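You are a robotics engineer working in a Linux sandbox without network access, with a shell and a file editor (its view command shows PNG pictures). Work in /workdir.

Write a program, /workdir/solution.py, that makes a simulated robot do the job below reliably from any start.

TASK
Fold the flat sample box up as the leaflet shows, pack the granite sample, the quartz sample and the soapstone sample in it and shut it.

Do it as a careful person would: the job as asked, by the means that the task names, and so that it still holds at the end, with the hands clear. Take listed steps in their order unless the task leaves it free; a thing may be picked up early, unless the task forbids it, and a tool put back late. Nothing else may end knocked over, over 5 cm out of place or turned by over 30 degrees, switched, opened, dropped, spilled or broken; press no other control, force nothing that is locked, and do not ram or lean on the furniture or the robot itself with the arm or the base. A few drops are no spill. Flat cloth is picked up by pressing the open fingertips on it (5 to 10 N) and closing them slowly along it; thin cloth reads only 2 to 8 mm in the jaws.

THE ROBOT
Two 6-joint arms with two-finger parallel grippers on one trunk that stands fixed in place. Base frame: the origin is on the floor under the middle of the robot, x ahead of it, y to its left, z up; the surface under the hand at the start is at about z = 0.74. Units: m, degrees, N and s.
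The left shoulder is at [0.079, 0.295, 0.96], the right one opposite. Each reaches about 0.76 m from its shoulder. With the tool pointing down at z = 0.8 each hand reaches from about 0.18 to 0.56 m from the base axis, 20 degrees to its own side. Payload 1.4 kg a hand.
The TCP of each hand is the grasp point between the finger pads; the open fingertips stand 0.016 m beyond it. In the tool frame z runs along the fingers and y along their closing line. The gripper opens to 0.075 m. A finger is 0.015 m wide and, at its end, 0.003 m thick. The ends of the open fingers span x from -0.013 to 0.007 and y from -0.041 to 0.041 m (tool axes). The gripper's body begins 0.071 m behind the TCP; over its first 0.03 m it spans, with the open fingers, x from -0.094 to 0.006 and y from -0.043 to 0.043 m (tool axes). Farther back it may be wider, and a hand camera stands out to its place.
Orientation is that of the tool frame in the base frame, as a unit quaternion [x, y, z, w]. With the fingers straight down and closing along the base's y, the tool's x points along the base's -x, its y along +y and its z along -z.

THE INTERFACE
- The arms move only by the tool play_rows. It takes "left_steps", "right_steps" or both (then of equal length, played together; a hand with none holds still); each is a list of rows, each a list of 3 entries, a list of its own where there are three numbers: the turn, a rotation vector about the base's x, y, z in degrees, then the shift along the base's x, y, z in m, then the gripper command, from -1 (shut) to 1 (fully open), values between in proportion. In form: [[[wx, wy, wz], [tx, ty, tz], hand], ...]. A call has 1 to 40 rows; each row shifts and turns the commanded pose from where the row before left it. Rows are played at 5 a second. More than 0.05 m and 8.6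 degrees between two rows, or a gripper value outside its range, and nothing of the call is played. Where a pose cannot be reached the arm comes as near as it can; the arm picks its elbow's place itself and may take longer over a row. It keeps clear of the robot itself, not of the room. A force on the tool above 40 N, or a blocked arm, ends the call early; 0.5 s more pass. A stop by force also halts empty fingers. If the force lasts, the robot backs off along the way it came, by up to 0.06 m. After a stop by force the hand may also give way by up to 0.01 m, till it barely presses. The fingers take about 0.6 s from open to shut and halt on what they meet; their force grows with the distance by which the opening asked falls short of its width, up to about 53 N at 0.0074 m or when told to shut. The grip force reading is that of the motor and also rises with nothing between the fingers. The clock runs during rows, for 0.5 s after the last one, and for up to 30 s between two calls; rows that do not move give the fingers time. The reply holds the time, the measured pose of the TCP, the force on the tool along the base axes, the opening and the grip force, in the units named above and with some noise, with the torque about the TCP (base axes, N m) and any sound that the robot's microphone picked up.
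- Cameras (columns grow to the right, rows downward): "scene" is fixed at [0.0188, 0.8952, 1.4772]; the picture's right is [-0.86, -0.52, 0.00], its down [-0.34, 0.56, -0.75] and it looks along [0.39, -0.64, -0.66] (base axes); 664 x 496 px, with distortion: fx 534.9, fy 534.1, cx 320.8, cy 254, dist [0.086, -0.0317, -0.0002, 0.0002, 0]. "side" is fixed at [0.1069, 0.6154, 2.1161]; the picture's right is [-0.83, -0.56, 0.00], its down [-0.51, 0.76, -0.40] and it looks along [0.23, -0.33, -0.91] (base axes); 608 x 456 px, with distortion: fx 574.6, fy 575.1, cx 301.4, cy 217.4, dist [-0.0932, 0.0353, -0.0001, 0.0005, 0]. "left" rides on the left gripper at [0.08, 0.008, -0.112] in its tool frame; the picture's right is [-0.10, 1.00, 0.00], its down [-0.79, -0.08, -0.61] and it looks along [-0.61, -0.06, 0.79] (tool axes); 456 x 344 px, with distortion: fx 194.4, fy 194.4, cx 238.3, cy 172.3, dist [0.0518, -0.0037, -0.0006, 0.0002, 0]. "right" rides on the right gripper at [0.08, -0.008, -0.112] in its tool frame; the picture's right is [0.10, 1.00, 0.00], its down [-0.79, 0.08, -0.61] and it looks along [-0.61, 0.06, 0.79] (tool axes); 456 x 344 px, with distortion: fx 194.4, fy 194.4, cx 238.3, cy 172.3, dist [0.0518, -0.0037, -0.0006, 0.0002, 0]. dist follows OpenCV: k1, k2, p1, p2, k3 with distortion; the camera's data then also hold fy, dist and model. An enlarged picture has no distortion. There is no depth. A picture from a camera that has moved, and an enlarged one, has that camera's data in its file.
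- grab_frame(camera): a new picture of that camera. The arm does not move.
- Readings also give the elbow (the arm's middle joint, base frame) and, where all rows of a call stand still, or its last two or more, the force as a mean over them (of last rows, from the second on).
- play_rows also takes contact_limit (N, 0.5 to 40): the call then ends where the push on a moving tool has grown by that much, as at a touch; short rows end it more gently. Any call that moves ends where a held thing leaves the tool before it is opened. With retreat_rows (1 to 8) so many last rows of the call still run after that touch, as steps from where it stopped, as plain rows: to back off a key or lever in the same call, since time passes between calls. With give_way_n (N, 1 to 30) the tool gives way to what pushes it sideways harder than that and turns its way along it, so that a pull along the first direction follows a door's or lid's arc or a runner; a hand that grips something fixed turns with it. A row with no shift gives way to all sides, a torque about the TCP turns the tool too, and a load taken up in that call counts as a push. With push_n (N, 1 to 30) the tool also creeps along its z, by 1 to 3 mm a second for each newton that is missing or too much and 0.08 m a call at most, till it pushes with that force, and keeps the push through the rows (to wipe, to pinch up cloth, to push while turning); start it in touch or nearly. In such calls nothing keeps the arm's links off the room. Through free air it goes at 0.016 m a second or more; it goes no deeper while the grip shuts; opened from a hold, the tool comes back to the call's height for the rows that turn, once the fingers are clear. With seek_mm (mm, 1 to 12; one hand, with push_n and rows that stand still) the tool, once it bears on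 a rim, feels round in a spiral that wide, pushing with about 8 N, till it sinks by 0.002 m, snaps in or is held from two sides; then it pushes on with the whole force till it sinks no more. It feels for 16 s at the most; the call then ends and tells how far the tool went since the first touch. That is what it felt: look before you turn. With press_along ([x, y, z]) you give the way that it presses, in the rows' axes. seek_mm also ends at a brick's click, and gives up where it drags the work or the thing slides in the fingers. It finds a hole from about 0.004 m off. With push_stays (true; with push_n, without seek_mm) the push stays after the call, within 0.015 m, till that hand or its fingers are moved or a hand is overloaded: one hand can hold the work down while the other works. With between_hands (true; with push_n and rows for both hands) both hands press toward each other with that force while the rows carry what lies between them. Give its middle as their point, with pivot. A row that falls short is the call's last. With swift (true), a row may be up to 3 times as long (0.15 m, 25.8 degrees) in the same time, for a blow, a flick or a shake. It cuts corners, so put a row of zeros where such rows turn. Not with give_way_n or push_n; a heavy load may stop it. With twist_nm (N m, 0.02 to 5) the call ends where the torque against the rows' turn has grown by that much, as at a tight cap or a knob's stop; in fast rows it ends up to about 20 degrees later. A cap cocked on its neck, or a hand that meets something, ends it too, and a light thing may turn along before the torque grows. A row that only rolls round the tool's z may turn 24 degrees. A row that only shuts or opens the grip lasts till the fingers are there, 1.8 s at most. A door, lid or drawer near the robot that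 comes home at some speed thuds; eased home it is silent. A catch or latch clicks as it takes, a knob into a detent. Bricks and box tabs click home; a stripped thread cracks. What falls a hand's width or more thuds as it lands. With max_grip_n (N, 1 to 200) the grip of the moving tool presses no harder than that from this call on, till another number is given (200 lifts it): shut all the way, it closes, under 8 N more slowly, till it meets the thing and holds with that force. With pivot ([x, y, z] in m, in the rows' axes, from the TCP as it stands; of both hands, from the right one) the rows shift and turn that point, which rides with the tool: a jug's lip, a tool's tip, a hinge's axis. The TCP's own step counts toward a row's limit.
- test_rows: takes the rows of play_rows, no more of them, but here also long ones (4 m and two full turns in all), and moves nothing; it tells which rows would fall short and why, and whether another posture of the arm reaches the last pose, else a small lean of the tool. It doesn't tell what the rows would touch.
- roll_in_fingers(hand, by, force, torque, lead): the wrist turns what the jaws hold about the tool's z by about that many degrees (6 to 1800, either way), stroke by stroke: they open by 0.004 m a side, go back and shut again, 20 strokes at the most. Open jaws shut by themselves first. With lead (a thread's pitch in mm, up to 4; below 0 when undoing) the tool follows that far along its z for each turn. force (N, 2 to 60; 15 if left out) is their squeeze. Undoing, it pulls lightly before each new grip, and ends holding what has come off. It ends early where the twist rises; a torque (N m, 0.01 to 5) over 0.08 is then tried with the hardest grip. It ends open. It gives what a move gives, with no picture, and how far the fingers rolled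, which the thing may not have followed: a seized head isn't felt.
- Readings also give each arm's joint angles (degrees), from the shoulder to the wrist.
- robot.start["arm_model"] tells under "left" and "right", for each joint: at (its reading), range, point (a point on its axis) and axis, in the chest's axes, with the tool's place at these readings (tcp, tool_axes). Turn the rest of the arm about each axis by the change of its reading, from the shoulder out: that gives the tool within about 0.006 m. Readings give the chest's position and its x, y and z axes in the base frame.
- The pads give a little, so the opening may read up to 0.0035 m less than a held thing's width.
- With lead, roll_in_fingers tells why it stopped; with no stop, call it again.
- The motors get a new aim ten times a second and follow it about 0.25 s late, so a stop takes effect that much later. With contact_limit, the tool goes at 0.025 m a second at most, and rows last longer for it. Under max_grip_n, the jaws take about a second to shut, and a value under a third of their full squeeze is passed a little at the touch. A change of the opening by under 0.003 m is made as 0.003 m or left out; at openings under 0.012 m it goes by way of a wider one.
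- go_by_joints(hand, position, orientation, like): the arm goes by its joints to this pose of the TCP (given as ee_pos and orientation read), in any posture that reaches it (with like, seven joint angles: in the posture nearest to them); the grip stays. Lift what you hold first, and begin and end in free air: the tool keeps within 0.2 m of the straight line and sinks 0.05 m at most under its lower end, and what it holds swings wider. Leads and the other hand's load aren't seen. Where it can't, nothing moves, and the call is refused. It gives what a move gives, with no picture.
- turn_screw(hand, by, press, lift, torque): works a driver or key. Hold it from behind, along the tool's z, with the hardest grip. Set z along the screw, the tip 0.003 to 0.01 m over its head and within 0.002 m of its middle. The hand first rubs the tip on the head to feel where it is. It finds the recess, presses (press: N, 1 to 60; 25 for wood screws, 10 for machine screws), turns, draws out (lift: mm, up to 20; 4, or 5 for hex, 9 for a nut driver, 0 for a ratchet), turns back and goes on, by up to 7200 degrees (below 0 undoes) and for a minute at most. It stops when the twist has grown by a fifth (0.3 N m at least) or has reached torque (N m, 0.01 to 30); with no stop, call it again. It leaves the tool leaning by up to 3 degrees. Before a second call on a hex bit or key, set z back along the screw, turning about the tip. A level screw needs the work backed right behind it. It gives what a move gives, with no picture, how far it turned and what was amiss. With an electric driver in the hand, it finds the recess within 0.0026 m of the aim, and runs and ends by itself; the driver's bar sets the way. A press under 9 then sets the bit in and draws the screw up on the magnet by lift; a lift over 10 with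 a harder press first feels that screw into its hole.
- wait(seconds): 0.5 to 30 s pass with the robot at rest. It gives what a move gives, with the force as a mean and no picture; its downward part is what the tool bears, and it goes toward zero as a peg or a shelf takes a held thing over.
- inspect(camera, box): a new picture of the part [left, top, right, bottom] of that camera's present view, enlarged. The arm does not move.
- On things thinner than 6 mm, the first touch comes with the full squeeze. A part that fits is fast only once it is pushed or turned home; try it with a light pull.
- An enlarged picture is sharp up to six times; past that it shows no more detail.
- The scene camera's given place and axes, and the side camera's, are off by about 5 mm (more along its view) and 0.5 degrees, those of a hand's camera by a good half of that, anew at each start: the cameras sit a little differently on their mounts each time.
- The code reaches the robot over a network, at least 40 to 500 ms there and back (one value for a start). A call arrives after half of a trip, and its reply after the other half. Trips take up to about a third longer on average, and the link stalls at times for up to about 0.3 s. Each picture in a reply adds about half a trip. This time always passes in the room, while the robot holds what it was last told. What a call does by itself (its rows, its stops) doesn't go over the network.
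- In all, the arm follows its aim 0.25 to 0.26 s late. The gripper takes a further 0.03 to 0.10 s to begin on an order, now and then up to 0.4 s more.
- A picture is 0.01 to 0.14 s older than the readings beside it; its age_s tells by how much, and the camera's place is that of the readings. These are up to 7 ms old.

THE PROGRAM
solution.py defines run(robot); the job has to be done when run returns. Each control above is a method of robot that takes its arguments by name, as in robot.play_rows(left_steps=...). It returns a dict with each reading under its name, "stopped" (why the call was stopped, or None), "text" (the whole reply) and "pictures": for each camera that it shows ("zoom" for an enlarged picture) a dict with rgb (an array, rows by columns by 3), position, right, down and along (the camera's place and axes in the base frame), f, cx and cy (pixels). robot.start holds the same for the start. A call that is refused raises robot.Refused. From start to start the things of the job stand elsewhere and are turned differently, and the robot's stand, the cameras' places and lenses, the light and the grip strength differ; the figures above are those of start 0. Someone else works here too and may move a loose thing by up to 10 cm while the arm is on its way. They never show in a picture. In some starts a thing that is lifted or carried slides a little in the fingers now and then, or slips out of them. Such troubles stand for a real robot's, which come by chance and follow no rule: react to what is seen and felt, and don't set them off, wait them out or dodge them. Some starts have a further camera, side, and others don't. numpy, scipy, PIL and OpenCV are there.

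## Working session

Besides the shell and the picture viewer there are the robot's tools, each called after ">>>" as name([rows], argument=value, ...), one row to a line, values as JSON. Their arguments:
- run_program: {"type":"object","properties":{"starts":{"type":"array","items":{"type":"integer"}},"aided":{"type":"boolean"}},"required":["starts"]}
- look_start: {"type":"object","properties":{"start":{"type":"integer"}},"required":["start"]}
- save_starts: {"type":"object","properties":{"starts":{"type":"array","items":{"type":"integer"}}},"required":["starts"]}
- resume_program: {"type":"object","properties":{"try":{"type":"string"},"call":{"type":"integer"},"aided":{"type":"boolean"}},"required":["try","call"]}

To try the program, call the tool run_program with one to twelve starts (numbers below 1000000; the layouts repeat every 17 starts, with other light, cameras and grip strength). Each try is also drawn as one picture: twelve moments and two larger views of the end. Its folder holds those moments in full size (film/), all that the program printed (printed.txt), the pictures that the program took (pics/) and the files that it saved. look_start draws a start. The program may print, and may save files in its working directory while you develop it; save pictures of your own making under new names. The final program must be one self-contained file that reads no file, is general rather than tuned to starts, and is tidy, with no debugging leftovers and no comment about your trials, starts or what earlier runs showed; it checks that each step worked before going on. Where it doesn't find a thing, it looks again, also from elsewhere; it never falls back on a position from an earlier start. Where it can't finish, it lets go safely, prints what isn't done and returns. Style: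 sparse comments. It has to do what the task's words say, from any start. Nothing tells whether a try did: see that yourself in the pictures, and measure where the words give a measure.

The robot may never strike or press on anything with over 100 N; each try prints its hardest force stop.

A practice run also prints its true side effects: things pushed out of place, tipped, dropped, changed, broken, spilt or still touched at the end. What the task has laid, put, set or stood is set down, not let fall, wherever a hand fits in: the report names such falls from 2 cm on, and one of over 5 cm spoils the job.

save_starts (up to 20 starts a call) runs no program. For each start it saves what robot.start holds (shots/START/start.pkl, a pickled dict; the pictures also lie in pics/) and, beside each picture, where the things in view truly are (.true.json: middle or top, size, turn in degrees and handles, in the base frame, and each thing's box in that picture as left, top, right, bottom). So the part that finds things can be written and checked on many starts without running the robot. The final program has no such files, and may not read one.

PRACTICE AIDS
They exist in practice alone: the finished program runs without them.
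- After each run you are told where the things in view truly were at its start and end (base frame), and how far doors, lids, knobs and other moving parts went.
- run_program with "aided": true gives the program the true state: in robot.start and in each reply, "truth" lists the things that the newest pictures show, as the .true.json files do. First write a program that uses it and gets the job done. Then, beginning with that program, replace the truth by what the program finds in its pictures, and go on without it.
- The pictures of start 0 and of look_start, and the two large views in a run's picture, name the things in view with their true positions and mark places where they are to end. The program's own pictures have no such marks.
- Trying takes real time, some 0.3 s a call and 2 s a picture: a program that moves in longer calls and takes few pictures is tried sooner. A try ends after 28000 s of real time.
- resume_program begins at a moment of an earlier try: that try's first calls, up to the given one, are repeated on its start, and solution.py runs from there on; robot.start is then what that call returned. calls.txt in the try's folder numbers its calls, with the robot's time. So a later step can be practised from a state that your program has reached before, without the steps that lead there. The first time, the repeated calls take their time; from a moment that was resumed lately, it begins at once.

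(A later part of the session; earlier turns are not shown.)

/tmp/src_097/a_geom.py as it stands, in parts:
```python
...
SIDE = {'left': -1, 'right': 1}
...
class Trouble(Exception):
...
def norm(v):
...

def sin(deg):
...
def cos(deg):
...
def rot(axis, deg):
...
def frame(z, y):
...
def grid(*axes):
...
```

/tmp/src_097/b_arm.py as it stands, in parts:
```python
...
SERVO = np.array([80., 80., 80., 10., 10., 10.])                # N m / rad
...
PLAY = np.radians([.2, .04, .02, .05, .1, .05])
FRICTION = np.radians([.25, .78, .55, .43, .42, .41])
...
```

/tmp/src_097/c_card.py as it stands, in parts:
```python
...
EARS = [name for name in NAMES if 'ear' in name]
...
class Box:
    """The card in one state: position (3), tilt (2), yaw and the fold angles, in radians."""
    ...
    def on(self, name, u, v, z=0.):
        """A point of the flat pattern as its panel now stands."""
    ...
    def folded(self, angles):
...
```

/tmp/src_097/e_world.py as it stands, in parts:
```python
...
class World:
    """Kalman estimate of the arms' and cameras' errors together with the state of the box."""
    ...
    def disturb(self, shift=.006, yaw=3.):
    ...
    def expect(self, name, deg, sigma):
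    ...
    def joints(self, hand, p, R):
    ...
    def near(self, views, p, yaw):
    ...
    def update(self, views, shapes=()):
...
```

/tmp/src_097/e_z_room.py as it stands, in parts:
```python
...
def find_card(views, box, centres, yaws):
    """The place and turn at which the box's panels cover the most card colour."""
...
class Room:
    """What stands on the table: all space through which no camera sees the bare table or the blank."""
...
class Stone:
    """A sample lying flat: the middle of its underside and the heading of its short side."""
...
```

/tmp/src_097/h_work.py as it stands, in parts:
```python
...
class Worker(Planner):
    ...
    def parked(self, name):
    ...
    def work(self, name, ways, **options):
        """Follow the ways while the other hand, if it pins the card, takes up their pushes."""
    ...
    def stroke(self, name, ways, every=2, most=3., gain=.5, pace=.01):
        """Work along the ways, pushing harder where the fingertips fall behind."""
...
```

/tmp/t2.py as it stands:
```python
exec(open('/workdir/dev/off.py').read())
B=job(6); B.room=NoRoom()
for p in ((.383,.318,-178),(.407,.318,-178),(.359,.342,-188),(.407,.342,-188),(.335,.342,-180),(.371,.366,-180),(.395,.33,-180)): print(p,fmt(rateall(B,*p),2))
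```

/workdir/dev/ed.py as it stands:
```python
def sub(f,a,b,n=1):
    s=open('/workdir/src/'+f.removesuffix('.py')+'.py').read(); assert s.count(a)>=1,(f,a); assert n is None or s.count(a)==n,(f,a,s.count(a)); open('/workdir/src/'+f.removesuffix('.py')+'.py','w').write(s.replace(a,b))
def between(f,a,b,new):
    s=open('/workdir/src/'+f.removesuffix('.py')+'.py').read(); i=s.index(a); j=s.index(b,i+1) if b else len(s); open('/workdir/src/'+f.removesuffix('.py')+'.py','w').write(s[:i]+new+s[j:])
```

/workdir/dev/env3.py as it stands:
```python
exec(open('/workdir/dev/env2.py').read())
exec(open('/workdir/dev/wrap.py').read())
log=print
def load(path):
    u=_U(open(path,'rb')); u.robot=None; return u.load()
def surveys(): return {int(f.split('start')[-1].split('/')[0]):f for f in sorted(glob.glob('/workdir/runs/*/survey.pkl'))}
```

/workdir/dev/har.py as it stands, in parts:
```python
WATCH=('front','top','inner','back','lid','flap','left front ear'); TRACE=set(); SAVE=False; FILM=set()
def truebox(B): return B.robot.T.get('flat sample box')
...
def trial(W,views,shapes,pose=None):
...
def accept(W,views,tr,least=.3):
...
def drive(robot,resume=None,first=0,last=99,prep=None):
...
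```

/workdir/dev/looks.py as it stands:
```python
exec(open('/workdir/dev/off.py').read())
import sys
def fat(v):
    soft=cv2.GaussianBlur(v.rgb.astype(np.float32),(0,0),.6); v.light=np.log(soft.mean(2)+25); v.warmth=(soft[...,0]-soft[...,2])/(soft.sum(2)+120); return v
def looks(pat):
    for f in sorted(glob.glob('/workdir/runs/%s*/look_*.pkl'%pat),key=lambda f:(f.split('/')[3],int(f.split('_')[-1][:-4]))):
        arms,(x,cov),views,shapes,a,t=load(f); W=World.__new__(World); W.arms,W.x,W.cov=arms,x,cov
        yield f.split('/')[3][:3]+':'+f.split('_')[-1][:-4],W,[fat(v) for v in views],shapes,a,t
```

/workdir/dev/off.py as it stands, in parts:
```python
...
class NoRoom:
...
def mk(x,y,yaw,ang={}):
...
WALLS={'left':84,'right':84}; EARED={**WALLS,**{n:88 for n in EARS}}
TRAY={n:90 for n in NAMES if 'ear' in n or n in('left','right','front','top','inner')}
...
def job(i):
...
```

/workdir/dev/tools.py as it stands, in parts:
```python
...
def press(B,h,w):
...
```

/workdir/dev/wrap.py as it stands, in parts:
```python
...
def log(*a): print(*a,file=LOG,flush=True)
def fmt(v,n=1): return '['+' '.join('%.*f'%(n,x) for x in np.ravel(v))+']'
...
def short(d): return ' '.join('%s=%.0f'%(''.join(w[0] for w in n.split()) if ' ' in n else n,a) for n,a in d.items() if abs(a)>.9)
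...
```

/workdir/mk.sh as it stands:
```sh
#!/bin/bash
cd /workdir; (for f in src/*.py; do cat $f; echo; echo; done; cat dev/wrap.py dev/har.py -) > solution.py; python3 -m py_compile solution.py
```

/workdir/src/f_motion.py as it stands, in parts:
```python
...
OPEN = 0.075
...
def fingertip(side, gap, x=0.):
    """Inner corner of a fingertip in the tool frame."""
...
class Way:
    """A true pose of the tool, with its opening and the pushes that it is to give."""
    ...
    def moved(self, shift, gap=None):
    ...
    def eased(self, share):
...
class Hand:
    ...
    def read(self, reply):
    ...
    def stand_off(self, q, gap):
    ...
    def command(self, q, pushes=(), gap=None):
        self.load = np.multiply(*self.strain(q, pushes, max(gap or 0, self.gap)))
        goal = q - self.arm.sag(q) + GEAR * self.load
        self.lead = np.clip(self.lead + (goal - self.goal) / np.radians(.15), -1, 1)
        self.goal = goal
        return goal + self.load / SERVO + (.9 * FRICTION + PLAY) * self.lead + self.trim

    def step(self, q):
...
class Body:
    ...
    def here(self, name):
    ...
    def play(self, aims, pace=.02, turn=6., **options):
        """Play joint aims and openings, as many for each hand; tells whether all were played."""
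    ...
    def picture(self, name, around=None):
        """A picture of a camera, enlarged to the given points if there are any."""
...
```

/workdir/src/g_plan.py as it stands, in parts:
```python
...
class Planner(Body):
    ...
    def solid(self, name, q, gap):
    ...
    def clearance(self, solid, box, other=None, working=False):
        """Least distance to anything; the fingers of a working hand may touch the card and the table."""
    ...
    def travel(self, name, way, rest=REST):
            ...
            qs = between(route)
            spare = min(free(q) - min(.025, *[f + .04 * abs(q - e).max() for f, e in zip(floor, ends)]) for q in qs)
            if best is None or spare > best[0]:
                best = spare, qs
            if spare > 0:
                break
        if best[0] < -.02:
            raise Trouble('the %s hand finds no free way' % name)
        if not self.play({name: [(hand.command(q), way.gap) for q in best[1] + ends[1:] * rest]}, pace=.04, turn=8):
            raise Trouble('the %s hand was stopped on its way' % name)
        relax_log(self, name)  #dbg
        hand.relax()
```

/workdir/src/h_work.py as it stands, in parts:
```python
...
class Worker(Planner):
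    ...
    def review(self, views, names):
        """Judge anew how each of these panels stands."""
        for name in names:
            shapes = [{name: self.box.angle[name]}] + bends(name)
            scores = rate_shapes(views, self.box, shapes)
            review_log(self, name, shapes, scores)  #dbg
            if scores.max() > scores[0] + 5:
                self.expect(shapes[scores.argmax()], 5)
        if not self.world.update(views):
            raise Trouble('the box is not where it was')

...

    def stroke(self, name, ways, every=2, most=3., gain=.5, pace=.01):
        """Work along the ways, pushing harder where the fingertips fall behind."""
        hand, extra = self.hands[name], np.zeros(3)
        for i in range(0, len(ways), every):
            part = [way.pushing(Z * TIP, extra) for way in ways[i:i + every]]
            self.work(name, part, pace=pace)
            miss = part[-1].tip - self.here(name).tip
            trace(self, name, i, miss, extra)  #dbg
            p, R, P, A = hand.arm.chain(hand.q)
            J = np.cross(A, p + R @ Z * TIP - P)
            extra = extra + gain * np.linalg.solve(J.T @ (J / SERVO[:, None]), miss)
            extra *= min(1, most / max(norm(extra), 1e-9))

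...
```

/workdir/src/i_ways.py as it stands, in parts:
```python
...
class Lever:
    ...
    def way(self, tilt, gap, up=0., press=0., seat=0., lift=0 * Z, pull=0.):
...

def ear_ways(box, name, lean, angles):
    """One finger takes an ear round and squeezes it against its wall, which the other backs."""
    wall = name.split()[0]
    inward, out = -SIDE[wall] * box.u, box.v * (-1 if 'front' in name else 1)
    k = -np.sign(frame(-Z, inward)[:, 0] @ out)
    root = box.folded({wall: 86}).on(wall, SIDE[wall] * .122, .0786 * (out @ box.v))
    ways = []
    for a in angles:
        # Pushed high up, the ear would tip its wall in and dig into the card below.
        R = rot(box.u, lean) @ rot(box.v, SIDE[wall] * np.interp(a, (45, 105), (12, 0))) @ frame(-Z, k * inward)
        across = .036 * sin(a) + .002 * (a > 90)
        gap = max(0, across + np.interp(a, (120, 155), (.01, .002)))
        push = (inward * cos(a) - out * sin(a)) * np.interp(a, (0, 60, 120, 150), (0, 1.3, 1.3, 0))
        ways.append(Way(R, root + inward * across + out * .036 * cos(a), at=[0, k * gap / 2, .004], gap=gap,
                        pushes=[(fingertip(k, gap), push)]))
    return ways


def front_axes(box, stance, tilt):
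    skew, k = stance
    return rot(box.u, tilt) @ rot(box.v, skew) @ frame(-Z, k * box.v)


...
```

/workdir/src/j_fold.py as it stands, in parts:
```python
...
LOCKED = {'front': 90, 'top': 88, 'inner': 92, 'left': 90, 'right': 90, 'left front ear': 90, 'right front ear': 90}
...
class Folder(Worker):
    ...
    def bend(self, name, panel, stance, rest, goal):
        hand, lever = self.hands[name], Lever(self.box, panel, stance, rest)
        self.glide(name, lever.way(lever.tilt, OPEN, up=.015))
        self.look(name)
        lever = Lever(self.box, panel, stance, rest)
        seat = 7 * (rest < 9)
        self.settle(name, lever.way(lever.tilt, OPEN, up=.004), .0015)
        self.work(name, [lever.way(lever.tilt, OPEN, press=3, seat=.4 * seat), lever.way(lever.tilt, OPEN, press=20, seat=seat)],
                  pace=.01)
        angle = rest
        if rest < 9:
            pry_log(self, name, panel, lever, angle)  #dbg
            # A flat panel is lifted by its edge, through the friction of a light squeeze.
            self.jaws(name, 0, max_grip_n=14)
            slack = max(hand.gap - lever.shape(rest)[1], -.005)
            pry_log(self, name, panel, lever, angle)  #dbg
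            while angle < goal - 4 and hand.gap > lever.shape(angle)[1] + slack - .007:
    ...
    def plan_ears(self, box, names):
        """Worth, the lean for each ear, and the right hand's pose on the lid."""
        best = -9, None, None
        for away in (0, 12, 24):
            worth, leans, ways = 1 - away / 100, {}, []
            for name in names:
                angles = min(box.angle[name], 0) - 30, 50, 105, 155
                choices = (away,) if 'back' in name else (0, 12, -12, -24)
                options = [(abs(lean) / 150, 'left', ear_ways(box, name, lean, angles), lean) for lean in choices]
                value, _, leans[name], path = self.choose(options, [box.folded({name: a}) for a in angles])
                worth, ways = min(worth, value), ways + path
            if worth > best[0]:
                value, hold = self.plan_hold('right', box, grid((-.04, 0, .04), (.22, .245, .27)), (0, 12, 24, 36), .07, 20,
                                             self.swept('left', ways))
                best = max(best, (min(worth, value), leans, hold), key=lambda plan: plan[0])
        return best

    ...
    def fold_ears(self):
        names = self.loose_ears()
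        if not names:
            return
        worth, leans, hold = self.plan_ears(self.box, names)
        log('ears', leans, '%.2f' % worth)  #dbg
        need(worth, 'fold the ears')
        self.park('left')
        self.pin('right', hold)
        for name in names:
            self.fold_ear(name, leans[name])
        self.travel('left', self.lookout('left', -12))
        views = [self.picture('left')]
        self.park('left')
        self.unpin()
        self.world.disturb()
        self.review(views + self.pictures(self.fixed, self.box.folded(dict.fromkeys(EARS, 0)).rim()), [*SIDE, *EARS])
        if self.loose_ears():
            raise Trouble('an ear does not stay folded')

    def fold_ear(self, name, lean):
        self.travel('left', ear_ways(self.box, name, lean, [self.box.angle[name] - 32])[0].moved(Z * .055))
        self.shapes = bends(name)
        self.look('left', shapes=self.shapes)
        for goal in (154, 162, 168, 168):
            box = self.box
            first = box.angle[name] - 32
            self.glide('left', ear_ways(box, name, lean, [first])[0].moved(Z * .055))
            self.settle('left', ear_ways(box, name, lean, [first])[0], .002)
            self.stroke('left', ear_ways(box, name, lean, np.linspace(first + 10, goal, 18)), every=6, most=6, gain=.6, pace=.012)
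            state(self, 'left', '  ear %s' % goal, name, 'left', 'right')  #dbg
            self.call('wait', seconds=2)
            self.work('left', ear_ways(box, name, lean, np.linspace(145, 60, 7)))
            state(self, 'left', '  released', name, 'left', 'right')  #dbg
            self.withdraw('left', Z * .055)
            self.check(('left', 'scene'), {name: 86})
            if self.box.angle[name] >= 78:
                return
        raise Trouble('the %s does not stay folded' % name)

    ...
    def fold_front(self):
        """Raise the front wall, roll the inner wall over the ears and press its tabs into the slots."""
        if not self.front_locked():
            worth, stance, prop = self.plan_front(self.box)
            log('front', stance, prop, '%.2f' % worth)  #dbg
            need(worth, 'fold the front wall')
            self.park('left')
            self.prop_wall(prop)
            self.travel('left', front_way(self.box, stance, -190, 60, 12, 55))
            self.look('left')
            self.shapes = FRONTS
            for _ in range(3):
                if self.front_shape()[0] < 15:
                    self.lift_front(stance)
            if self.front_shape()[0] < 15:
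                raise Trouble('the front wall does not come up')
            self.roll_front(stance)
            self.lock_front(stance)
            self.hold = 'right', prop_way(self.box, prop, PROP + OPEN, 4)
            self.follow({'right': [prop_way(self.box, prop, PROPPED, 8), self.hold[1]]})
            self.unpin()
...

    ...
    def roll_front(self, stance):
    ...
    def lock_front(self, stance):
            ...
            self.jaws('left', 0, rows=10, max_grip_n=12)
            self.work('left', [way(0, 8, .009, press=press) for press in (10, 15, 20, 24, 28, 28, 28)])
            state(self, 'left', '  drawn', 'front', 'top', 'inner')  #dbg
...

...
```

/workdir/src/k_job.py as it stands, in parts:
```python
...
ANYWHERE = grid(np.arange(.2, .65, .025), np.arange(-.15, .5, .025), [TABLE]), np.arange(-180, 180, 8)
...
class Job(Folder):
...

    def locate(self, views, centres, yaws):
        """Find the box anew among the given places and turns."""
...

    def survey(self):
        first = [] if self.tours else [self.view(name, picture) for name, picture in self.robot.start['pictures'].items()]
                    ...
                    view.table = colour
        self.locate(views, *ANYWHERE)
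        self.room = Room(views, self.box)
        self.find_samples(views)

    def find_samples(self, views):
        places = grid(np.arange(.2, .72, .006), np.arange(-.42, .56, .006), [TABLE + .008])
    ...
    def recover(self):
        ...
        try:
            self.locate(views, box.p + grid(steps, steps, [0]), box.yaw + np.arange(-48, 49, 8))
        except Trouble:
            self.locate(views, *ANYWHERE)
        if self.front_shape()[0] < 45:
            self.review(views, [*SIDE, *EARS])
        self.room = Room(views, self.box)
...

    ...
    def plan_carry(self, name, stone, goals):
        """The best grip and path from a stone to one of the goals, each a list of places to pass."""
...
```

```bash
cd /workdir; ./lg 101 220
```

```text
#### 101_start6
ears {'left front ear': -12, 'left back ear': 0, 'right front ear': 0, 'right back ear': 0} 0.57
  look #280 ri 0.68  [-6 -3 0]   OFF rbe=-15
       left=79 lfe=4 lbe=-1 right=84 [0.391, 0.315, 0.742] [-8.5 -1.0 -1.6] [-106 -117 15]
       left=90 lfe=12 lbe=-1 right=84 [0.391, 0.315, 0.742] [-6.5 -0.8 -1.3] [-103 -118 14]
       left=95 lfe=26 lbe=-1 right=84 [0.391, 0.315, 0.742] [-7.4 -2.2 0.6] [-98 -117 14]
       front=-2 left=97 lfe=32 lbe=-1 right=84 [0.39, 0.315, 0.742] [-7.5 -3.9 0.0] [-99 -117 15]
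       front=-2 top=1 inner=1 left=94 lfe=58 lbe=-1 right=84 [0.39, 0.315, 0.743] [-5.7 -6.5 0.3] [-101 -116 18]
       top=1 inner=1 left=88 lfe=110 lbe=-1 right=84 [0.389, 0.315, 0.742] [-6.3 -1.8 -1.8] [-86 -80 14]
  ear 154 #299 tip [-91 -54 17] gap 20.0 sq 0 F [-0 -1 -0] 155 86 84
  released #301 tip [-77 -93 12] gap 41.0 sq 0 F [6 1 0] 90 80 84
       top=1 inner=1 left=80 lfe=88 lbe=3 right=84 [0.389, 0.315, 0.742] [-5.8 1.2 -1.0] [-106 113 16]
       top=1 inner=1 left=88 lfe=88 lbe=11 right=84 [0.389, 0.315, 0.742] [-8.0 0.7 -1.0] [-103 114 15]
       top=1 inner=1 left=89 lfe=88 lbe=33 right=84 [0.389, 0.315, 0.742] [-0.6 0.5 -0.8] [-96 111 14]
       top=1 inner=1 left=88 lfe=88 lbe=63 right=84 [0.389, 0.315, 0.742] [-7.4 3.7 -2.1] [-85 101 13]
       top=1 inner=1 left=88 lfe=88 lbe=86 right=84 [0.389, 0.315, 0.742] [-0.6 1.3 0.2] [-83 87 13]
       top=1 inner=1 left=86 lfe=88 lbe=106 right=84 [0.389, 0.315, 0.742] [-4.9 2.6 -1.5] [-85 74 16]
  ear 154 #324 tip [-93 51 17] gap 20.5 sq 0 F [5 -0 0] 157 83 84
  released #326 tip [-80 90 15] gap 41.6 sq 0 F [5 -2 0] 89 78 84
       top=1 inner=1 left=78 lfe=88 lbe=89 right=84 [0.389, 0.315, 0.742] [4.0 1.1 1.5] [104 -114 13]
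       top=1 inner=1 left=78 lfe=88 lbe=89 right=90 rfe=11 [0.389, 0.315, 0.742] [3.2 1.8 0.7] [101 -113 11]
       top=1 inner=1 left=78 lfe=88 lbe=89 right=90 rfe=37 [0.389, 0.315, 0.742] [3.2 -0.1 1.4] [94 -109 10]
       top=1 inner=1 left=78 lfe=88 lbe=89 right=89 rfe=62 [0.39, 0.315, 0.742] [2.6 -0.5 0.1] [87 -102 10]
       top=1 inner=1 left=78 lfe=88 lbe=89 right=88 rfe=86 [0.39, 0.315, 0.742] [2.9 0.3 0.7] [84 -89 12]
       top=1 inner=1 left=78 lfe=88 lbe=89 right=87 rfe=109 [0.39, 0.315, 0.742] [3.0 0.1 1.0] [85 -75 14]
  ear 154 #347 tip [88 -51 14] gap 19.7 sq 1 F [-1 -3 -1] 154 78 86
  released #349 tip [83 -91 12] gap 40.8 sq 0 F [-2 -1 -1] 88 78 82
       top=1 inner=1 left=78 lfe=88 lbe=89 right=82 rfe=88 rbe=3 [0.39, 0.315, 0.742] [3.4 -2.5 1.6] [104 114 14]
       top=1 inner=1 left=78 lfe=88 lbe=89 right=88 rfe=88 rbe=13 [0.39, 0.315, 0.742] [3.2 1.2 0.2] [101 114 12]
       top=1 inner=1 left=78 lfe=88 lbe=89 right=88 rfe=88 rbe=36 [0.39, 0.315, 0.742] [2.7 0.1 1.2] [94 110 10]
       top=1 inner=1 left=78 lfe=88 lbe=89 right=88 rfe=88 rbe=60 [0.39, 0.315, 0.742] [3.4 -0.4 0.5] [86 102 11]
       top=1 inner=1 left=78 lfe=88 lbe=89 right=87 rfe=88 rbe=81 [0.39, 0.315, 0.742] [1.9 -0.2 1.0] [82 90 13]
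       top=1 inner=1 left=78 lfe=88 lbe=89 right=86 rfe=88 rbe=103 [0.39, 0.315, 0.742] [1.1 1.3 1.0] [83 75 13]
  ear 154 #371 tip [88 51 14] gap 20.0 sq 0 F [-2 2 -1] 153 78 86
  released #373 tip [83 92 13] gap 41.0 sq 0 F [-1 1 -2] 87 78 82
  review left back ear est 90 best 92 true 89 sc 23 near 23 far 17
== checkpoint 2 fold the ears in (202s) call 384 t 835.8 | top=1 inner=1 left=78 lfe=88 lbe=89 right=82 rfe=88 rbe=87
end top=1 inner=1 left=78 lfe=88 lbe=89 right=82 rfe=88 rbe=87
```

```bash
cd /workdir; cat > /tmp/t4.py <<'E'
exec(open('/workdir/dev/off.py').read())
B=job(6); B.room=NoRoom(); H=B.hands['left']; print(fmt(np.degrees(H.arm.limits),0))
for pose in ((.383,.318,-178),(.407,.318,-178)):
  box=mk(*pose,WALLS)
  for name in EARS:
    for lean in (0,12,-12):
        angles=-30,50,105,155; ways=ear_ways(box,name,lean,angles); out=[]
        for a,w in zip(angles,ways):
            q,m=B.world.joints('left',w.p,w.R); out.append('m %4.1f c %4.1f so %3.0f'%(m,B.clearance(B.solid('left',q,w.gap),box.folded({name:a}),B.parked('right'),True)*1000,H.stand_off(q,w.gap)*1000))
        q,m=B.world.joints('left',ways[0].p,ways[0].R)
        print(pose[0],name.ljust(16),'%3d'%lean,' | '.join(out),fmt(np.degrees(q),0))
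E
python3 /tmp/t4.py
```

```text
[-148 173 -88 118 2 175 -88 88 2 178 -118 118]
0.383 left front ear     0 m  7.1 c 47.0 so 294 | m 17.8 c 41.8 so 265 | m 30.1 c 41.1 so 246 | m 30.2 c 43.7 so 253 [-21 72 43 78 93 72]
0.383 left front ear    12 m -8.3 c 43.8 so 293 | m 13.1 c 43.2 so 264 | m 27.2 c 42.1 so 245 | m 27.8 c 37.9 so 252 [-25 88 14 95 83 66]
0.383 left front ear   -12 m 12.1 c 45.8 so 294 | m 21.1 c 36.4 so 266 | m 32.2 c 40.9 so 247 | m 31.8 c 40.5 so 253 [-17 66 53 71 104 78]
0.383 left back ear      0 m  9.8 c 47.4 so 304 | m 19.5 c 41.8 so 274 | m 31.2 c 41.3 so 253 | m 31.0 c 43.7 so 258 [15 69 48 75 86 -73]
0.383 left back ear     12 m 13.6 c 45.8 so 303 | m 22.1 c 36.4 so 274 | m 32.7 c 41.0 so 253 | m 32.1 c 40.9 so 258 [11 65 56 70 75 -79]
0.383 left back ear    -12 m  2.6 c 45.9 so 304 | m 15.6 c 43.2 so 275 | m 28.8 c 42.1 so 254 | m 29.2 c 37.9 so 259 [18 78 35 84 96 -67]
0.383 right front ear    0 m 29.4 c 33.5 so  24 | m 33.4 c 41.8 so  54 | m 40.0 c 41.0 so  77 | m 36.2 c 43.7 so  72 [-46 15 146 12 81 48]
0.383 right front ear   12 m 37.8 c 31.4 so  23 | m 41.1 c 43.1 so  53 | m 46.0 c 42.1 so  76 | m 41.4 c 37.8 so  71 [-51 24 137 21 73 43]
0.383 right front ear  -12 m 21.9 c 34.1 so  25 | m 26.9 c 36.3 so  56 | m 35.3 c 40.8 so  77 | m 32.6 c 40.5 so  72 [-39 9 153 3 92 52]
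0.383 right back ear     0 m 25.8 c 44.1 so  35 | m 30.2 c 41.8 so  64 | m 37.6 c 41.3 so  84 | m 34.3 c 43.7 so  77 [38 13 149 10 97 -50]
0.383 right back ear    12 m 19.2 c 43.6 so  33 | m 24.5 c 36.3 so  63 | m 34.0 c 41.0 so  83 | m 31.7 c 40.9 so  76 [30 6 156 2 86 -56]
0.383 right back ear   -12 m 33.5 c 43.4 so  36 | m 37.1 c 43.1 so  64 | m 42.8 c 42.1 so  84 | m 38.5 c 37.8 so  77 [44 21 142 19 106 -45]
0.407 left front ear     0 m -13.1 c 44.7 so 312 | m 11.1 c 41.8 so 289 | m 25.7 c 41.1 so 270 | m 25.8 c 43.7 so 277 [-20 86 14 92 93 73]
0.407 left front ear    12 m -25.5 c 36.2 so 297 | m  4.3 c 43.2 so 289 | m 22.6 c 42.1 so 270 | m 23.2 c 37.9 so 276 [-24 88 14 95 83 67]
0.407 left front ear   -12 m  1.5 c 45.8 so 319 | m 15.0 c 36.4 so 290 | m 27.9 c 40.9 so 271 | m 27.4 c 40.5 so 278 [-16 77 32 82 104 79]
0.407 left back ear      0 m -8.6 c 47.3 so 328 | m 13.0 c 41.8 so 298 | m 26.8 c 41.3 so 277 | m 26.6 c 43.7 so 282 [14 86 14 92 86 -73]
0.407 left back ear     12 m  4.1 c 45.8 so 327 | m 16.2 c 36.4 so 298 | m 28.4 c 41.0 so 277 | m 27.7 c 40.9 so 282 [10 74 37 80 75 -79]
0.407 left back ear    -12 m -19.6 c 40.2 so 315 | m  7.9 c 43.2 so 299 | m 24.2 c 42.1 so 278 | m 24.6 c 37.9 so 283 [18 88 14 94 96 -67]
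0.407 right front ear    0 m 33.4 c 46.9 so  48 | m 38.0 c 41.8 so  78 | m 45.3 c 41.0 so 101 | m 41.6 c 43.7 so  96 [-42 18 142 12 82 52]
0.407 right front ear   12 m 41.4 c 43.8 so  46 | m 45.2 c 43.1 so  77 | m 47.6 c 42.1 so 100 | m 46.5 c 37.8 so  95 [-47 26 134 22 73 47]
0.407 right front ear  -12 m 26.4 c 45.7 so  49 | m 31.8 c 36.3 so  79 | m 41.0 c 40.8 so 101 | m 38.3 c 40.5 so  96 [-35 12 149 4 93 56]
0.407 right back ear     0 m 30.2 c 47.4 so  59 | m 35.1 c 41.8 so  88 | m 43.3 c 41.3 so 108 | m 40.0 c 43.7 so 101 [34 16 145 11 96 -54]
0.407 right back ear    12 m 24.0 c 45.7 so  57 | m 29.8 c 36.3 so  87 | m 39.8 c 41.0 so 107 | m 37.5 c 40.9 so 100 [27 10 151 4 85 -59]
0.407 right back ear   -12 m 37.6 c 45.8 so  60 | m 41.7 c 43.1 so  88 | m 48.3 c 42.1 so 108 | m 44.0 c 37.8 so 101 [40 24 137 19 106 -49]
```

```bash
cd /workdir; python3 - <<'E'
exec(open('/workdir/dev/ed.py').read())
between('i_ways','def ear_ways(','def front_axes','''def ear_ways(box, name, lean, angles, tilt=8):
    """One finger takes an ear round and squeezes it against its wall, which the other backs."""
    wall = name.split()[0]
    inward, out = -SIDE[wall] * box.u, box.v * (-1 if 'front' in name else 1)
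    k = -np.sign(frame(-Z, inward)[:, 0] @ out)
    root = box.folded({wall: 86}).on(wall, SIDE[wall] * .122, .0786 * (out @ box.v))
    ways = []
    for a in angles:
        # Pushed high up or near its crease, the ear would tip its wall in and dig into the card below.
        R = rot(box.u, lean) @ rot(box.v, SIDE[wall] * np.interp(a, (-25, 8, 45, 105), (0, tilt, tilt, 0))) @ frame(-Z, k * inward)
        radius = np.interp(a, (50, 100), (.043, .036))
        across = radius * sin(a) + .002 * (a > 90)
        gap = max(0, across + np.interp(a, (120, 155), (.01, .002)))
        push = (inward * cos(a) - out * sin(a)) * np.interp(a, (0, 60, 120, 150), (0, 1.3, 1.3, 0))
        ways.append(Way(R, root + inward * across + out * radius * cos(a), at=[0, k * gap / 2, .004], gap=gap,
                        pushes=[(fingertip(k, gap), push)]))
    return ways


''')
sub('j_fold',"angles = min(box.angle[name], 0) - 30, 50, 105, 155","angles = min(box.angle[name], 0) - 27, 8, 50, 105, 155")
sub('j_fold',"[self.box.angle[name] - 32])[0].moved(Z * .055))","[self.box.angle[name] - 27])[0].moved(Z * .055))")
sub('j_fold',"for goal in (154, 162, 168, 168):","for goal, tilt in ((154, 8), (162, 12), (168, 12)):")
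sub('j_fold',"first = box.angle[name] - 32","first = box.angle[name] - 27")
sub('j_fold',"""            self.stroke('left', ear_ways(box, name, lean, np.linspace(first + 10, goal, 18)), every=6, most=6, gain=.6, pace=.012)
""","""            self.stroke('left', ear_ways(box, name, lean, np.linspace(first + 10, goal, 18), tilt), 6, most=6, gain=.6, pace=.012)
""")
sub('j_fold',"ear_ways(box, name, lean, np.linspace(145, 60, 7)))","ear_ways(box, name, lean, np.linspace(145, 60, 7), 0))")
E
python3 /tmp/t2.py
./mk.sh <<'E'
STRICT=True; TRACE={'fold_ear'}; WATCH=('right','right front ear','right back ear')
def run(robot):
    def prep(B):
        f=Job.stroke
        def g(s,name,ways,every=2,**k):
            for i in range(0,8,2):
                s.work(name,ways[i:i+2],pace=.012); s.picture('left'); log('      ',short(s.robot.angles()),truebox(s)['centre'],fmt((s.here('left').tip-s.box.p)@s.box.R*1000,0))
            f(s,name,ways[8:],5,**k)
        Job.stroke=g
    drive(robot,('097_start6',277),2,2,prep)
E
```

```text
(0.383, 0.318, -178) [0.88 0.30 0.88 0.75 1.00 0.80 0.93 0.85 0.79 1.00]
(0.407, 0.318, -178) [0.86 0.78 0.88 0.61 0.93 0.68 0.93 0.76 0.73 1.00]
(0.359, 0.342, -188) [1.00 0.21 -0.30 0.69 0.88 -0.30 0.91 0.47 1.00 0.68]
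(0.407, 0.342, -188) [0.97 0.77 0.84 -0.26 1.00 0.41 0.93 0.73 0.84 -0.02]
(0.335, 0.342, -180) [0.93 -0.30 -0.30 0.55 1.00 0.00 0.89 0.76 0.73 1.00]
(0.371, 0.366, -180) [1.00 0.21 0.83 0.41 1.00 0.56 0.93 0.85 0.38 0.79]
(0.395, 0.33, -180) [0.94 0.63 0.88 0.61 1.00 0.76 0.93 0.85 0.73 1.00]
```

>>> resume_program(try="097_start6", call=277, aided=true)

```text
start 6: the program ran to its end; ended at 832 s after 95 calls; force stops 0; side effects: none; picture: runs/102_start6/film.png
truly, at the start (base frame, m): flat sample box middle [0.481, 0.151, 0.741], turned -65.0 degrees; granite sample middle [0.425, -0.078, 0.764], turned -89.0 degrees; flat sample box inside top [0.482, 0.151, 0.743], turned -65.0 degrees; quartz sample middle [0.424, -0.156, 0.764], turned -94.0 degrees; soapstone sample middle [0.423, -0.234, 0.764], turned -90.0 degrees; flat sample box inner wall middle [0.343, 0.085, 0.741], turned to 0.0 degrees (shut 90.0, open 0.0); flat sample box wall top middle [0.365, 0.096, 0.741], turned to -0.0 degrees (shut 90.0, open 0.0); stone sample board middle [0.424, -0.156, 0.747], turned -91.0 degrees; flat sample box front wall middle [0.387, 0.106, 0.741], turned to -0.0 degrees (shut 90.0, open 0.0); flat sample box left front ear middle [0.335, 0.212, 0.741], turned to -0.0 degrees (shut 90.0, open 0.0); flat sample box right front ear middle [0.436, -0.001, 0.741], turned to -0.0 degrees (shut 90.0, open 0.0); flat sample box left side middle [0.43, 0.257, 0.741], turned to 0.0 degrees (shut 90.0, open 0.0); flat sample box right side middle [0.531, 0.044, 0.741], turned to 0.0 degrees (shut 90.0, open 0.0); flat sample box back wall middle [0.574, 0.195, 0.741], turned to -0.0 degrees (shut 90.0, open 0.0); flat sample box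 left back ear middle [0.523, 0.301, 0.741], turned to 0.0 degrees (shut 90.0, open 0.0); flat sample box right back ear middle [0.624, 0.088, 0.741], turned to 0.0 degrees (shut 90.0, open 0.0)
truly, at the end (base frame, m): flat sample box middle [0.391, 0.315, 0.742], turned -177.0 degrees; granite sample middle [0.425, -0.078, 0.764], turned -89.0 degrees; flat sample box inside top [0.391, 0.313, 0.743], turned -177.0 degrees; quartz sample middle [0.424, -0.156, 0.764], turned -94.0 degrees; soapstone sample middle [0.423, -0.234, 0.764], turned -90.0 degrees; flat sample box right front ear middle [0.313, 0.389, 0.767], turned to 88.3 degrees (shut 90.0, open 0.0); flat sample box inner wall middle [0.381, 0.467, 0.742], turned to -0.0 degrees (shut 90.0, open 0.0); flat sample box wall top middle [0.383, 0.443, 0.742], turned to -0.0 degrees (shut 90.0, open 0.0); stone sample board middle [0.424, -0.156, 0.747], turned -91.0 degrees; flat sample box right side middle [0.291, 0.309, 0.763], turned to 80.4 degrees (shut 90.0, open 0.0); flat sample box front wall middle [0.384, 0.418, 0.742], turned to 0.0 degrees (shut 90.0, open 0.0); flat sample box left front ear middle [0.46, 0.398, 0.768], turned to 88.5 degrees (shut 90.0, open 0.0); flat sample box right back ear middle [0.319, 0.232, 0.767], turned to 88.9 degrees (shut 90.0, open 0.0)
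truly, parts that move: flat sample box inner wall turns from 90 (shut) to 0 (open) degrees: 0 at the start, 0 to 0 on the way, -0 at the end; flat sample box wall top turns from 90 (shut) to 0 (open) degrees: -0 at the start, -0 to -0 on the way, -0 at the end; flat sample box front wall turns from 90 (shut) to 0 (open) degrees: -0 at the start, -0 to -0 on the way, 0 at the end; flat sample box left front ear turns from 90 (shut) to 0 (open) degrees: -0 at the start, -1.1 to 154.7 on the way, 88.5 at the end; flat sample box right front ear turns from 90 (shut) to 0 (open) degrees: -0 at the start, -0.4 to 155.3 on the way, 88.3 at the end; flat sample box left side turns from 90 (shut) to 0 (open) degrees: 0 at the start, 0 to 92.1 on the way, 77.9 at the end; flat sample box right side turns from 90 (shut) to 0 (open) degrees: 0 at the start, 0 to 92.1 on the way, 80.4 at the end; flat sample box back wall turns from 90 (shut) to 0 (open) degrees: -0 at the start, -0.1 to -0 on the way, -0 at the end
DONE
```

```bash
cd /workdir; ./lg 102 220
```

```text
#### 102_start6
ears {'left front ear': 0, 'left back ear': 12, 'right front ear': 0, 'right back ear': 12} 0.88
  look #280 ri 0.64  [-6 -4 0]   OFF rbe=-15
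       left=80 lfe=8 lbe=-1 right=84 [0.391, 0.315, 0.742] [-107 -122 16]
       left=87 lfe=16 lbe=-1 right=84 [0.391, 0.315, 0.742] [-102 -123 16]
       left=91 lfe=40 lbe=-1 right=84 [0.391, 0.315, 0.742] [-89 -117 12]
       left=90 lfe=67 lbe=-1 right=84 [0.391, 0.315, 0.742] [-80 -104 11]
  ear 154 #296 tip [-91 -53 16] gap 19.7 sq 1 F [3 -1 -2] 154 86 84
  released #298 tip [-77 -92 14] gap 46.7 sq 0 F [5 2 1] 89 80 84
       left=80 lfe=88 lbe=3 right=84 [0.391, 0.315, 0.742] [-110 124 19]
       left=86 lfe=88 lbe=14 right=84 [0.391, 0.315, 0.742] [-105 124 18]
       left=92 lfe=88 lbe=39 right=84 [0.391, 0.315, 0.742] [-92 119 15]
       left=92 lfe=88 lbe=71 right=84 [0.391, 0.315, 0.742] [-82 104 13]
  ear 154 #318 tip [-91 56 15] gap 20.0 sq 0 F [3 1 1] 154 85 84
  released #320 tip [-81 95 13] gap 46.7 sq 0 F [2 -2 -0] 88 78 84
       left=78 lfe=88 lbe=88 right=84 rfe=3 [0.391, 0.315, 0.742] [106 -120 16]
       left=78 lfe=88 lbe=88 right=90 rfe=14 [0.391, 0.315, 0.742] [100 -119 14]
       left=78 lfe=88 lbe=88 right=92 rfe=40 [0.391, 0.315, 0.742] [89 -114 12]
       left=78 lfe=88 lbe=88 right=90 rfe=65 [0.391, 0.315, 0.742] [81 -103 12]
  ear 154 #338 tip [88 -52 16] gap 19.7 sq 0 F [-1 -2 -1] 155 78 84
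  released #340 tip [81 -95 15] gap 47.0 sq 0 F [2 2 1] 89 78 82
       left=78 lfe=88 lbe=88 right=82 rfe=88 rbe=4 [0.391, 0.315, 0.742] [106 124 16]
       left=78 lfe=88 lbe=88 right=90 rfe=88 rbe=16 [0.391, 0.315, 0.742] [99 123 14]
       left=78 lfe=88 lbe=88 right=92 rfe=88 rbe=41 [0.391, 0.315, 0.742] [90 118 13]
       left=78 lfe=88 lbe=88 right=92 rfe=88 rbe=68 [0.391, 0.315, 0.742] [81 106 13]
  ear 154 #359 tip [89 54 16] gap 19.7 sq 0 F [-1 2 -1] 156 78 83
  released #361 tip [81 96 15] gap 47.5 sq 0 F [2 -2 1] 89 78 80
  review left est 77 best 76 true 78 sc 133 near 138 far 78
== checkpoint 2 fold the ears in (190s) call 372 t 830.7 | left=78 lfe=88 lbe=88 right=80 rfe=88 rbe=89
end left=78 lfe=88 lbe=88 right=80 rfe=88 rbe=89
```

```bash
cd /workdir; python3 - <<'E'
exec(open('/workdir/dev/ed.py').read())
sub('h_work',"if scores.max() > scores[0] + 5:","if scores.max() > scores[0] + 9:")
sub('f_motion',"""        return goal + self.load / SERVO + (.9 * FRICTION + PLAY) * self.lead + self.trim
""","""        aim = goal + self.load / SERVO + (.9 * FRICTION + PLAY) * self.lead + self.trim
        return np.clip(aim, *(self.arm.limits + [.02, -.02]).T)
""")
sub('g_plan',"""        if not self.play({name: [(hand.command(q), way.gap) for q in best[1] + ends[1:] * rest]}, pace=.04, turn=8):
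            raise""","""        arrived = self.play({name: [(hand.command(q), way.gap) for q in best[1] + ends[1:] * rest]}, pace=.04, turn=8)
        if not arrived and (self.jammed or norm(self.here(name).p - way.p) > .03):
            raise""")
sub('h_work',"""    def stroke(self""","""    def press(self, name, ways, **options):
        \"\"\"Push in place; more lightly if the force stops that.\"\"\"
        try:
            self.work(name, ways, **options)
        except Trouble:
            self.work(name, [ways[-1].eased(share) for share in (.2, .4, .55, .7)], **options)

    def stroke(self""")
sub('j_fold',"""        self.work(name, [lever.way(lever.tilt, OPEN, press=3, seat=.4 * seat), lever.way(lever.tilt, OPEN, press=20, seat=seat)],
                  pace=.01)""","""        self.press(name, [lever.way(lever.tilt, OPEN, press=3, seat=.4 * seat), lever.way(lever.tilt, OPEN, press=20, seat=seat)],
                   pace=.01)""")
sub('j_fold',"self.work('left', [way(0, 8, .009, press=press) for press in (10, 15, 20, 24, 28, 28, 28)])","self.press('left', [way(0, 8, .009, press=press) for press in (10, 15, 20, 24, 28, 28, 28)])")
sub('j_fold',"""            self.roll_front(stance)
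""","""            self.roll_front(stance)
            self.expect(LOCKED, 5)
""")
between('k_job','    def locate(','    def survey','''    def locate(self, views, *searches):
        """Find the box anew, where it was or else among the places and turns of each search in turn."""
        best = self.world.trial(views, self.shapes) if self.room else (0,)
        for centres, yaws in searches:
            if best[0] < .5:
                p, yaw = find_card(views, self.box, centres, yaws)
                poses = [(p, yaw)] + [(p + .135 * rot(Z, yaw) @ Y, yaw + 180)] * (len(yaws) > 30)
                trials = [self.world.trial(views, self.shapes, self.world.near(views, *pose)) for pose in poses]
                log('locate', '%.2f' % best[0], ['%.2f' % t[0] for t in trials])  #dbg
                best = max([best, *trials], key=lambda trial: trial[0])
        if not (self.world.accept(views, best, .42) and self.world.update(views)):
            raise Trouble('the box is not to be found')

''')
sub('k_job',"self.locate(views, *ANYWHERE)\n        self.room = Room(views, self.box)\n        self.find_samples(views)\n\n    def find","self.locate(views, ANYWHERE)\n        self.room = Room(views, self.box)\n        self.find_samples(views)\n\n    def find")
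sub('k_job',"""        try:
            self.locate(views, box.p + grid(steps, steps, [0]), box.yaw + np.arange(-48, 49, 8))
        except Trouble:
            self.locate(views, *ANYWHERE)
""","""        self.world.disturb()
        self.locate(views, (box.p + grid(steps, steps, [0]), box.yaw + np.arange(-48, 49, 8)), ANYWHERE)
""")
E
cat > /tmp/t5.py <<'E'
exec(open('/workdir/dev/looks.py').read())
import time
for tag,W,views,shapes,a,t in looks('097_start12'):
    n=int(tag.split(':')[1])
    if n>340: 
        print(tag,len(views),len(shapes),fmt(W.box.p[:2]-t['centre'][:2],3) if t else '',short(W.box.angle))
E
python3 /tmp/t5.py; ./lg 097_start12 | grep -B14 -A3 "#355" | head -40
```

```text
097:351 3 0 [-0.001 -0.041] front=8 top=56 inner=45 back=15 lid=-33 flap=-22 left=84 lfe=-3 lbe=-12 lw=11 right=79 rfe=5 rbe=-5 rw=4
097:355 3 0 [-0.001 -0.041] front=8 top=56 inner=45 back=15 lid=-33 flap=-22 left=84 lfe=-3 lbe=-12 lw=11 right=79 rfe=5 rbe=-5 rw=4
097:379 11 80 [-0.001 -0.041] front=8 top=56 inner=45 back=15 lid=-33 flap=-22 left=84 lfe=-3 lbe=-12 lw=11 right=79 rfe=5 rbe=-5 rw=4
097:382 1 0 [0.001 -0.040] front=7 top=49 inner=46 back=21 lid=-34 flap=-25 left=86 lfe=-3 lbe=-12 lw=6 right=79 rfe=4 rbe=-2 rw=3
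097:386 3 0 [0.001 -0.040] front=7 top=49 inner=46 back=21 lid=-34 flap=-25 left=86 lfe=-3 lbe=-12 lw=6 right=79 rfe=4 rbe=-2 rw=3
097:410 11 80 [0.001 -0.040] front=7 top=49 inner=46 back=21 lid=-34 flap=-25 left=86 lfe=-3 lbe=-12 lw=6 right=79 rfe=4 rbe=-2 rw=3
097:413 1 0 [0.001 -0.041] front=9 top=45 inner=53 back=20 lid=-33 flap=-25 left=86 lfe=-3 lbe=-13 lw=6 right=78 rfe=4 rbe=-1 rw=3
097:417 3 0 [0.001 -0.041] front=9 top=45 inner=53 back=20 lid=-33 flap=-25 left=86 lfe=-3 lbe=-13 lw=6 right=78 rfe=4 rbe=-1 rw=3
  review right est 79 best 76 true 90 sc 59 near 62 far 44
  review left front ear est -3 best 0 true 90 sc 68 near 15 far 73
  review left back ear est -12 best -4 true 86 sc -3 near -4 far 2
  review right front ear est 5 best -4 true 90 sc 28 near 9 far 31
  review right back ear est 90 best -4 true 81 sc 5 near 7 far 11
  look #337 rileleleleleleririscsi 0.31  [-6 -40 0]   OFF front=-82 top=-23 inner=-55 back=15 lid=-32 flap=-22 lfe=-93 lbe=-98 lw=12 right=-10 rfe=-85 rbe=-84
  stone granite 0.71 err [-1 2] -0 true [-26 422 24] 0
  stone quartz 0.71 err [2 -6] 0 true [-104 426 24] 0
  stone soapstone 0.61 err [-7 -4] -1 true [-182 429 24] 0
bench [0.383 0.318 -176.000] 0.65 cost 0.01 
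drag left ('left', 0, 0, 1) 3 3 [-0.008 0.025 -7.547]
  look #339 le 0.32 NO [-6 -40 0]   OFF front=-82 top=-23 inner=-55 back=15 lid=-32 flap=-22 lfe=-93 lbe=-98 lw=12 right=-10 rfe=-85 rbe=-84
  look #343 lescsi 0.31  [-6 -42 0]   OFF front=-82 top=-23 inner=-54 back=15 lid=-33 flap=-22 lfe=-93 lbe=-98 lw=11 right=-10 rfe=-85 rbe=-85
  look #351 lescsi 0.26 NO [-1 -41 0]   OFF front=-82 top=-23 inner=-54 back=15 lid=-33 flap=-22 lfe=-93 lbe=-98 lw=11 right=-10 rfe=-85 rbe=-85
  look #355 lescsi 0.24 NO [-1 -41 0]   OFF front=-82 top=-23 inner=-54 back=15 lid=-33 flap=-22 lfe=-93 lbe=-98 lw=11 right=-10 rfe=-85 rbe=-85
TROUBLE the box is not where it was
   at #355 front=89 top=79 inner=100 left=88 lfe=90 lbe=86 right=90 rfe=90 rbe=81
locate ['0.30']
  look #379 rileleleleleleririscsi 0.30  [0 -40 -0] 8/89 50/79 45/100 sc 465 498 [0 45 45] OFF front=-82 top=-30 inner=-54 back=20 lid=-33 flap=-25 lfe=-93 lbe=-98 lw=8 r
  look #379 rileleleleleleririscsi 0.33  [0 -40 -0]   OFF front=-82 top=-31 inner=-54 back=21 lid=-33 flap=-25 lfe=-93 lbe=-98 lw=7 right=-11 rfe=-86 rbe=-82
```

```bash
cd /workdir; cat > /tmp/t5.py <<'E'
exec(open('/workdir/dev/looks.py').read())
import time
for tag,W,views,shapes,a,t in looks('097_start12'):
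    n=int(tag.split(':')[1])
    if len(views)>8:
        print(tag,len(views),len(shapes),fmt(W.box.p[:2]-t['centre'][:2],3) if t else '',short(W.box.angle))
        for exp in ({},LOCKED):
            W2=copy.copy(W); W2.x,W2.cov=W.x.copy(),W.cov.copy(); W2.disturb()
            for k,v in exp.items(): W2.expect(k,v,5)
            tr=W2.trial(views,shapes); b=Box(tr[1][W.BOX:]); print('  %.2f'%tr[0],fmt(b.p[:2]-t['centre'][:2],3),short(b.angle))
        break
E
python3 /tmp/t5.py
```

```text
097:275 11 80 [-0.004 0.002] front=20 inner=1 left=77 lfe=89 lbe=88 right=93 rfe=96 rbe=89
  0.64 [-0.003 0.003] front=88 top=95 inner=91 back=2 lid=-2 left=87 lfe=88 lbe=87 right=89 rfe=95 rbe=86
  0.63 [-0.003 0.003] front=89 top=93 inner=93 back=1 lid=-2 left=88 lfe=98 lbe=87 right=89 rfe=89 rbe=86
```

```bash
cd /workdir; cat > /tmp/t6.py <<'E'
exec(open('/workdir/dev/off.py').read())
for i in range(17):
    try: B=job(i); st=B.stones
    except Exception as e: print(i,'x',e); continue
    B.world.x[World.BOX:]=mk(.383,.318,-178,TRAY).state
    print(i,' | '.join('%s %s %3.0f l %5.2f r %5.2f'%(n[0],fmt(s.p[:2],3),s.yaw,*[B.plan_carry(h,s,[[Stone(s.p+Z*.03,s.yaw)]])[0] for h in SIDE]) for n,s in st.items()))
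E
python3 /tmp/t6.py
```

```text
0 g [0.322 -0.089] 158 l  0.99 r  0.99 | q [0.398 -0.113] 154 l  0.59 r  0.99 | s [0.469 -0.144] 158 l -1.46 r  0.99
1 g [0.370 -0.132]  -4 l  0.59 r  0.99 | q [0.449 -0.138] 173 l -0.81 r  0.99 | s [0.532 -0.146]  -5 l -3.58 r  0.87
2 g [0.399 -0.161]  93 l -0.32 r  0.99 | q [0.397 -0.082]  88 l  0.71 r  0.99 | s [0.394 -0.005]  92 l  0.99 r  0.99
3 g [0.432 -0.017]  88 l  0.85 r  0.85 | q [0.428 -0.094]  82 l  0.59 r  0.99 | s [0.423 -0.171]  86 l -0.82 r  0.99
4 g [0.483 -0.011]  76 l  0.59 r  0.71 | q [0.462 -0.087]  72 l -0.32 r  0.99 | s [0.440 -0.163]  74 l -2.66 r  0.99
5 g [0.446 -0.012]  74 l  0.71 r  0.85 | q [0.422 -0.084]  71 l  0.64 r  0.99 | s [0.400 -0.158]  74 l -0.12 r  0.99
6 g [0.422 -0.079]  91 l  0.69 r  0.99 | q [0.421 -0.153]  86 l -0.99 r  0.99 | s [0.419 -0.245]  89 l -4.01 r  0.99
7 g [0.414 -0.195] 113 l -5.05 r  0.99 | q [0.386 -0.121] 108 l  0.71 r  0.99 | s [0.356 -0.048] 114 l  0.99 r  0.99
8 g [0.472 -0.097]  10 l  0.50 r  0.99 | q [0.551 -0.083]   7 l -1.39 r  0.84 | s [0.626 -0.071]  13 l -2.77 r -4.51
9 g [0.392 -0.160]  47 l  0.59 r  0.99 | q [0.442 -0.105]  43 l  0.59 r  0.99 | s [0.499 -0.050]  46 l  0.59 r  0.99
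10 g [0.321 -0.111]  -1 l  0.85 r  0.99 | q [0.401 -0.106] 175 l  0.71 r  0.99 | s [0.478 -0.110]  -2 l -0.35 r  0.97
11 g [0.382 -0.126]  42 l  0.71 r  0.99 | q [0.321 -0.178]  38 l  0.45 r  0.99 | s [0.264 -0.229]  41 l -0.71 r  0.70
12 g [0.374 -0.078]  -4 l  0.84 r  0.99 | q [0.452 -0.085] 171 l  0.32 r  0.99 | s [0.531 -0.092] 175 l -1.28 r  0.71
13 g [0.352 -0.048]  94 l  0.99 r  0.99 | q [0.357 -0.124]  90 l  0.58 r  0.99 | s [0.355 -0.203]  92 l -0.36 r  0.99
14 g [0.315 -0.312]  70 l -3.49 r  0.91 | q [0.348 -0.228]  66 l -1.83 r  0.99 | s [0.376 -0.154]  70 l  0.55 r  0.99
15 g [0.402 -0.036]  12 l  0.85 r  0.99 | q [0.479 -0.018]   9 l  0.71 r  0.72 | s [0.553 -0.005]  11 l -0.53 r -0.80
16 g [0.396 -0.012]  74 l  0.99 r  0.99 | q [0.370 -0.086]  70 l  0.74 r  0.99 | s [0.346 -0.159]  71 l  0.19 r  0.99
```

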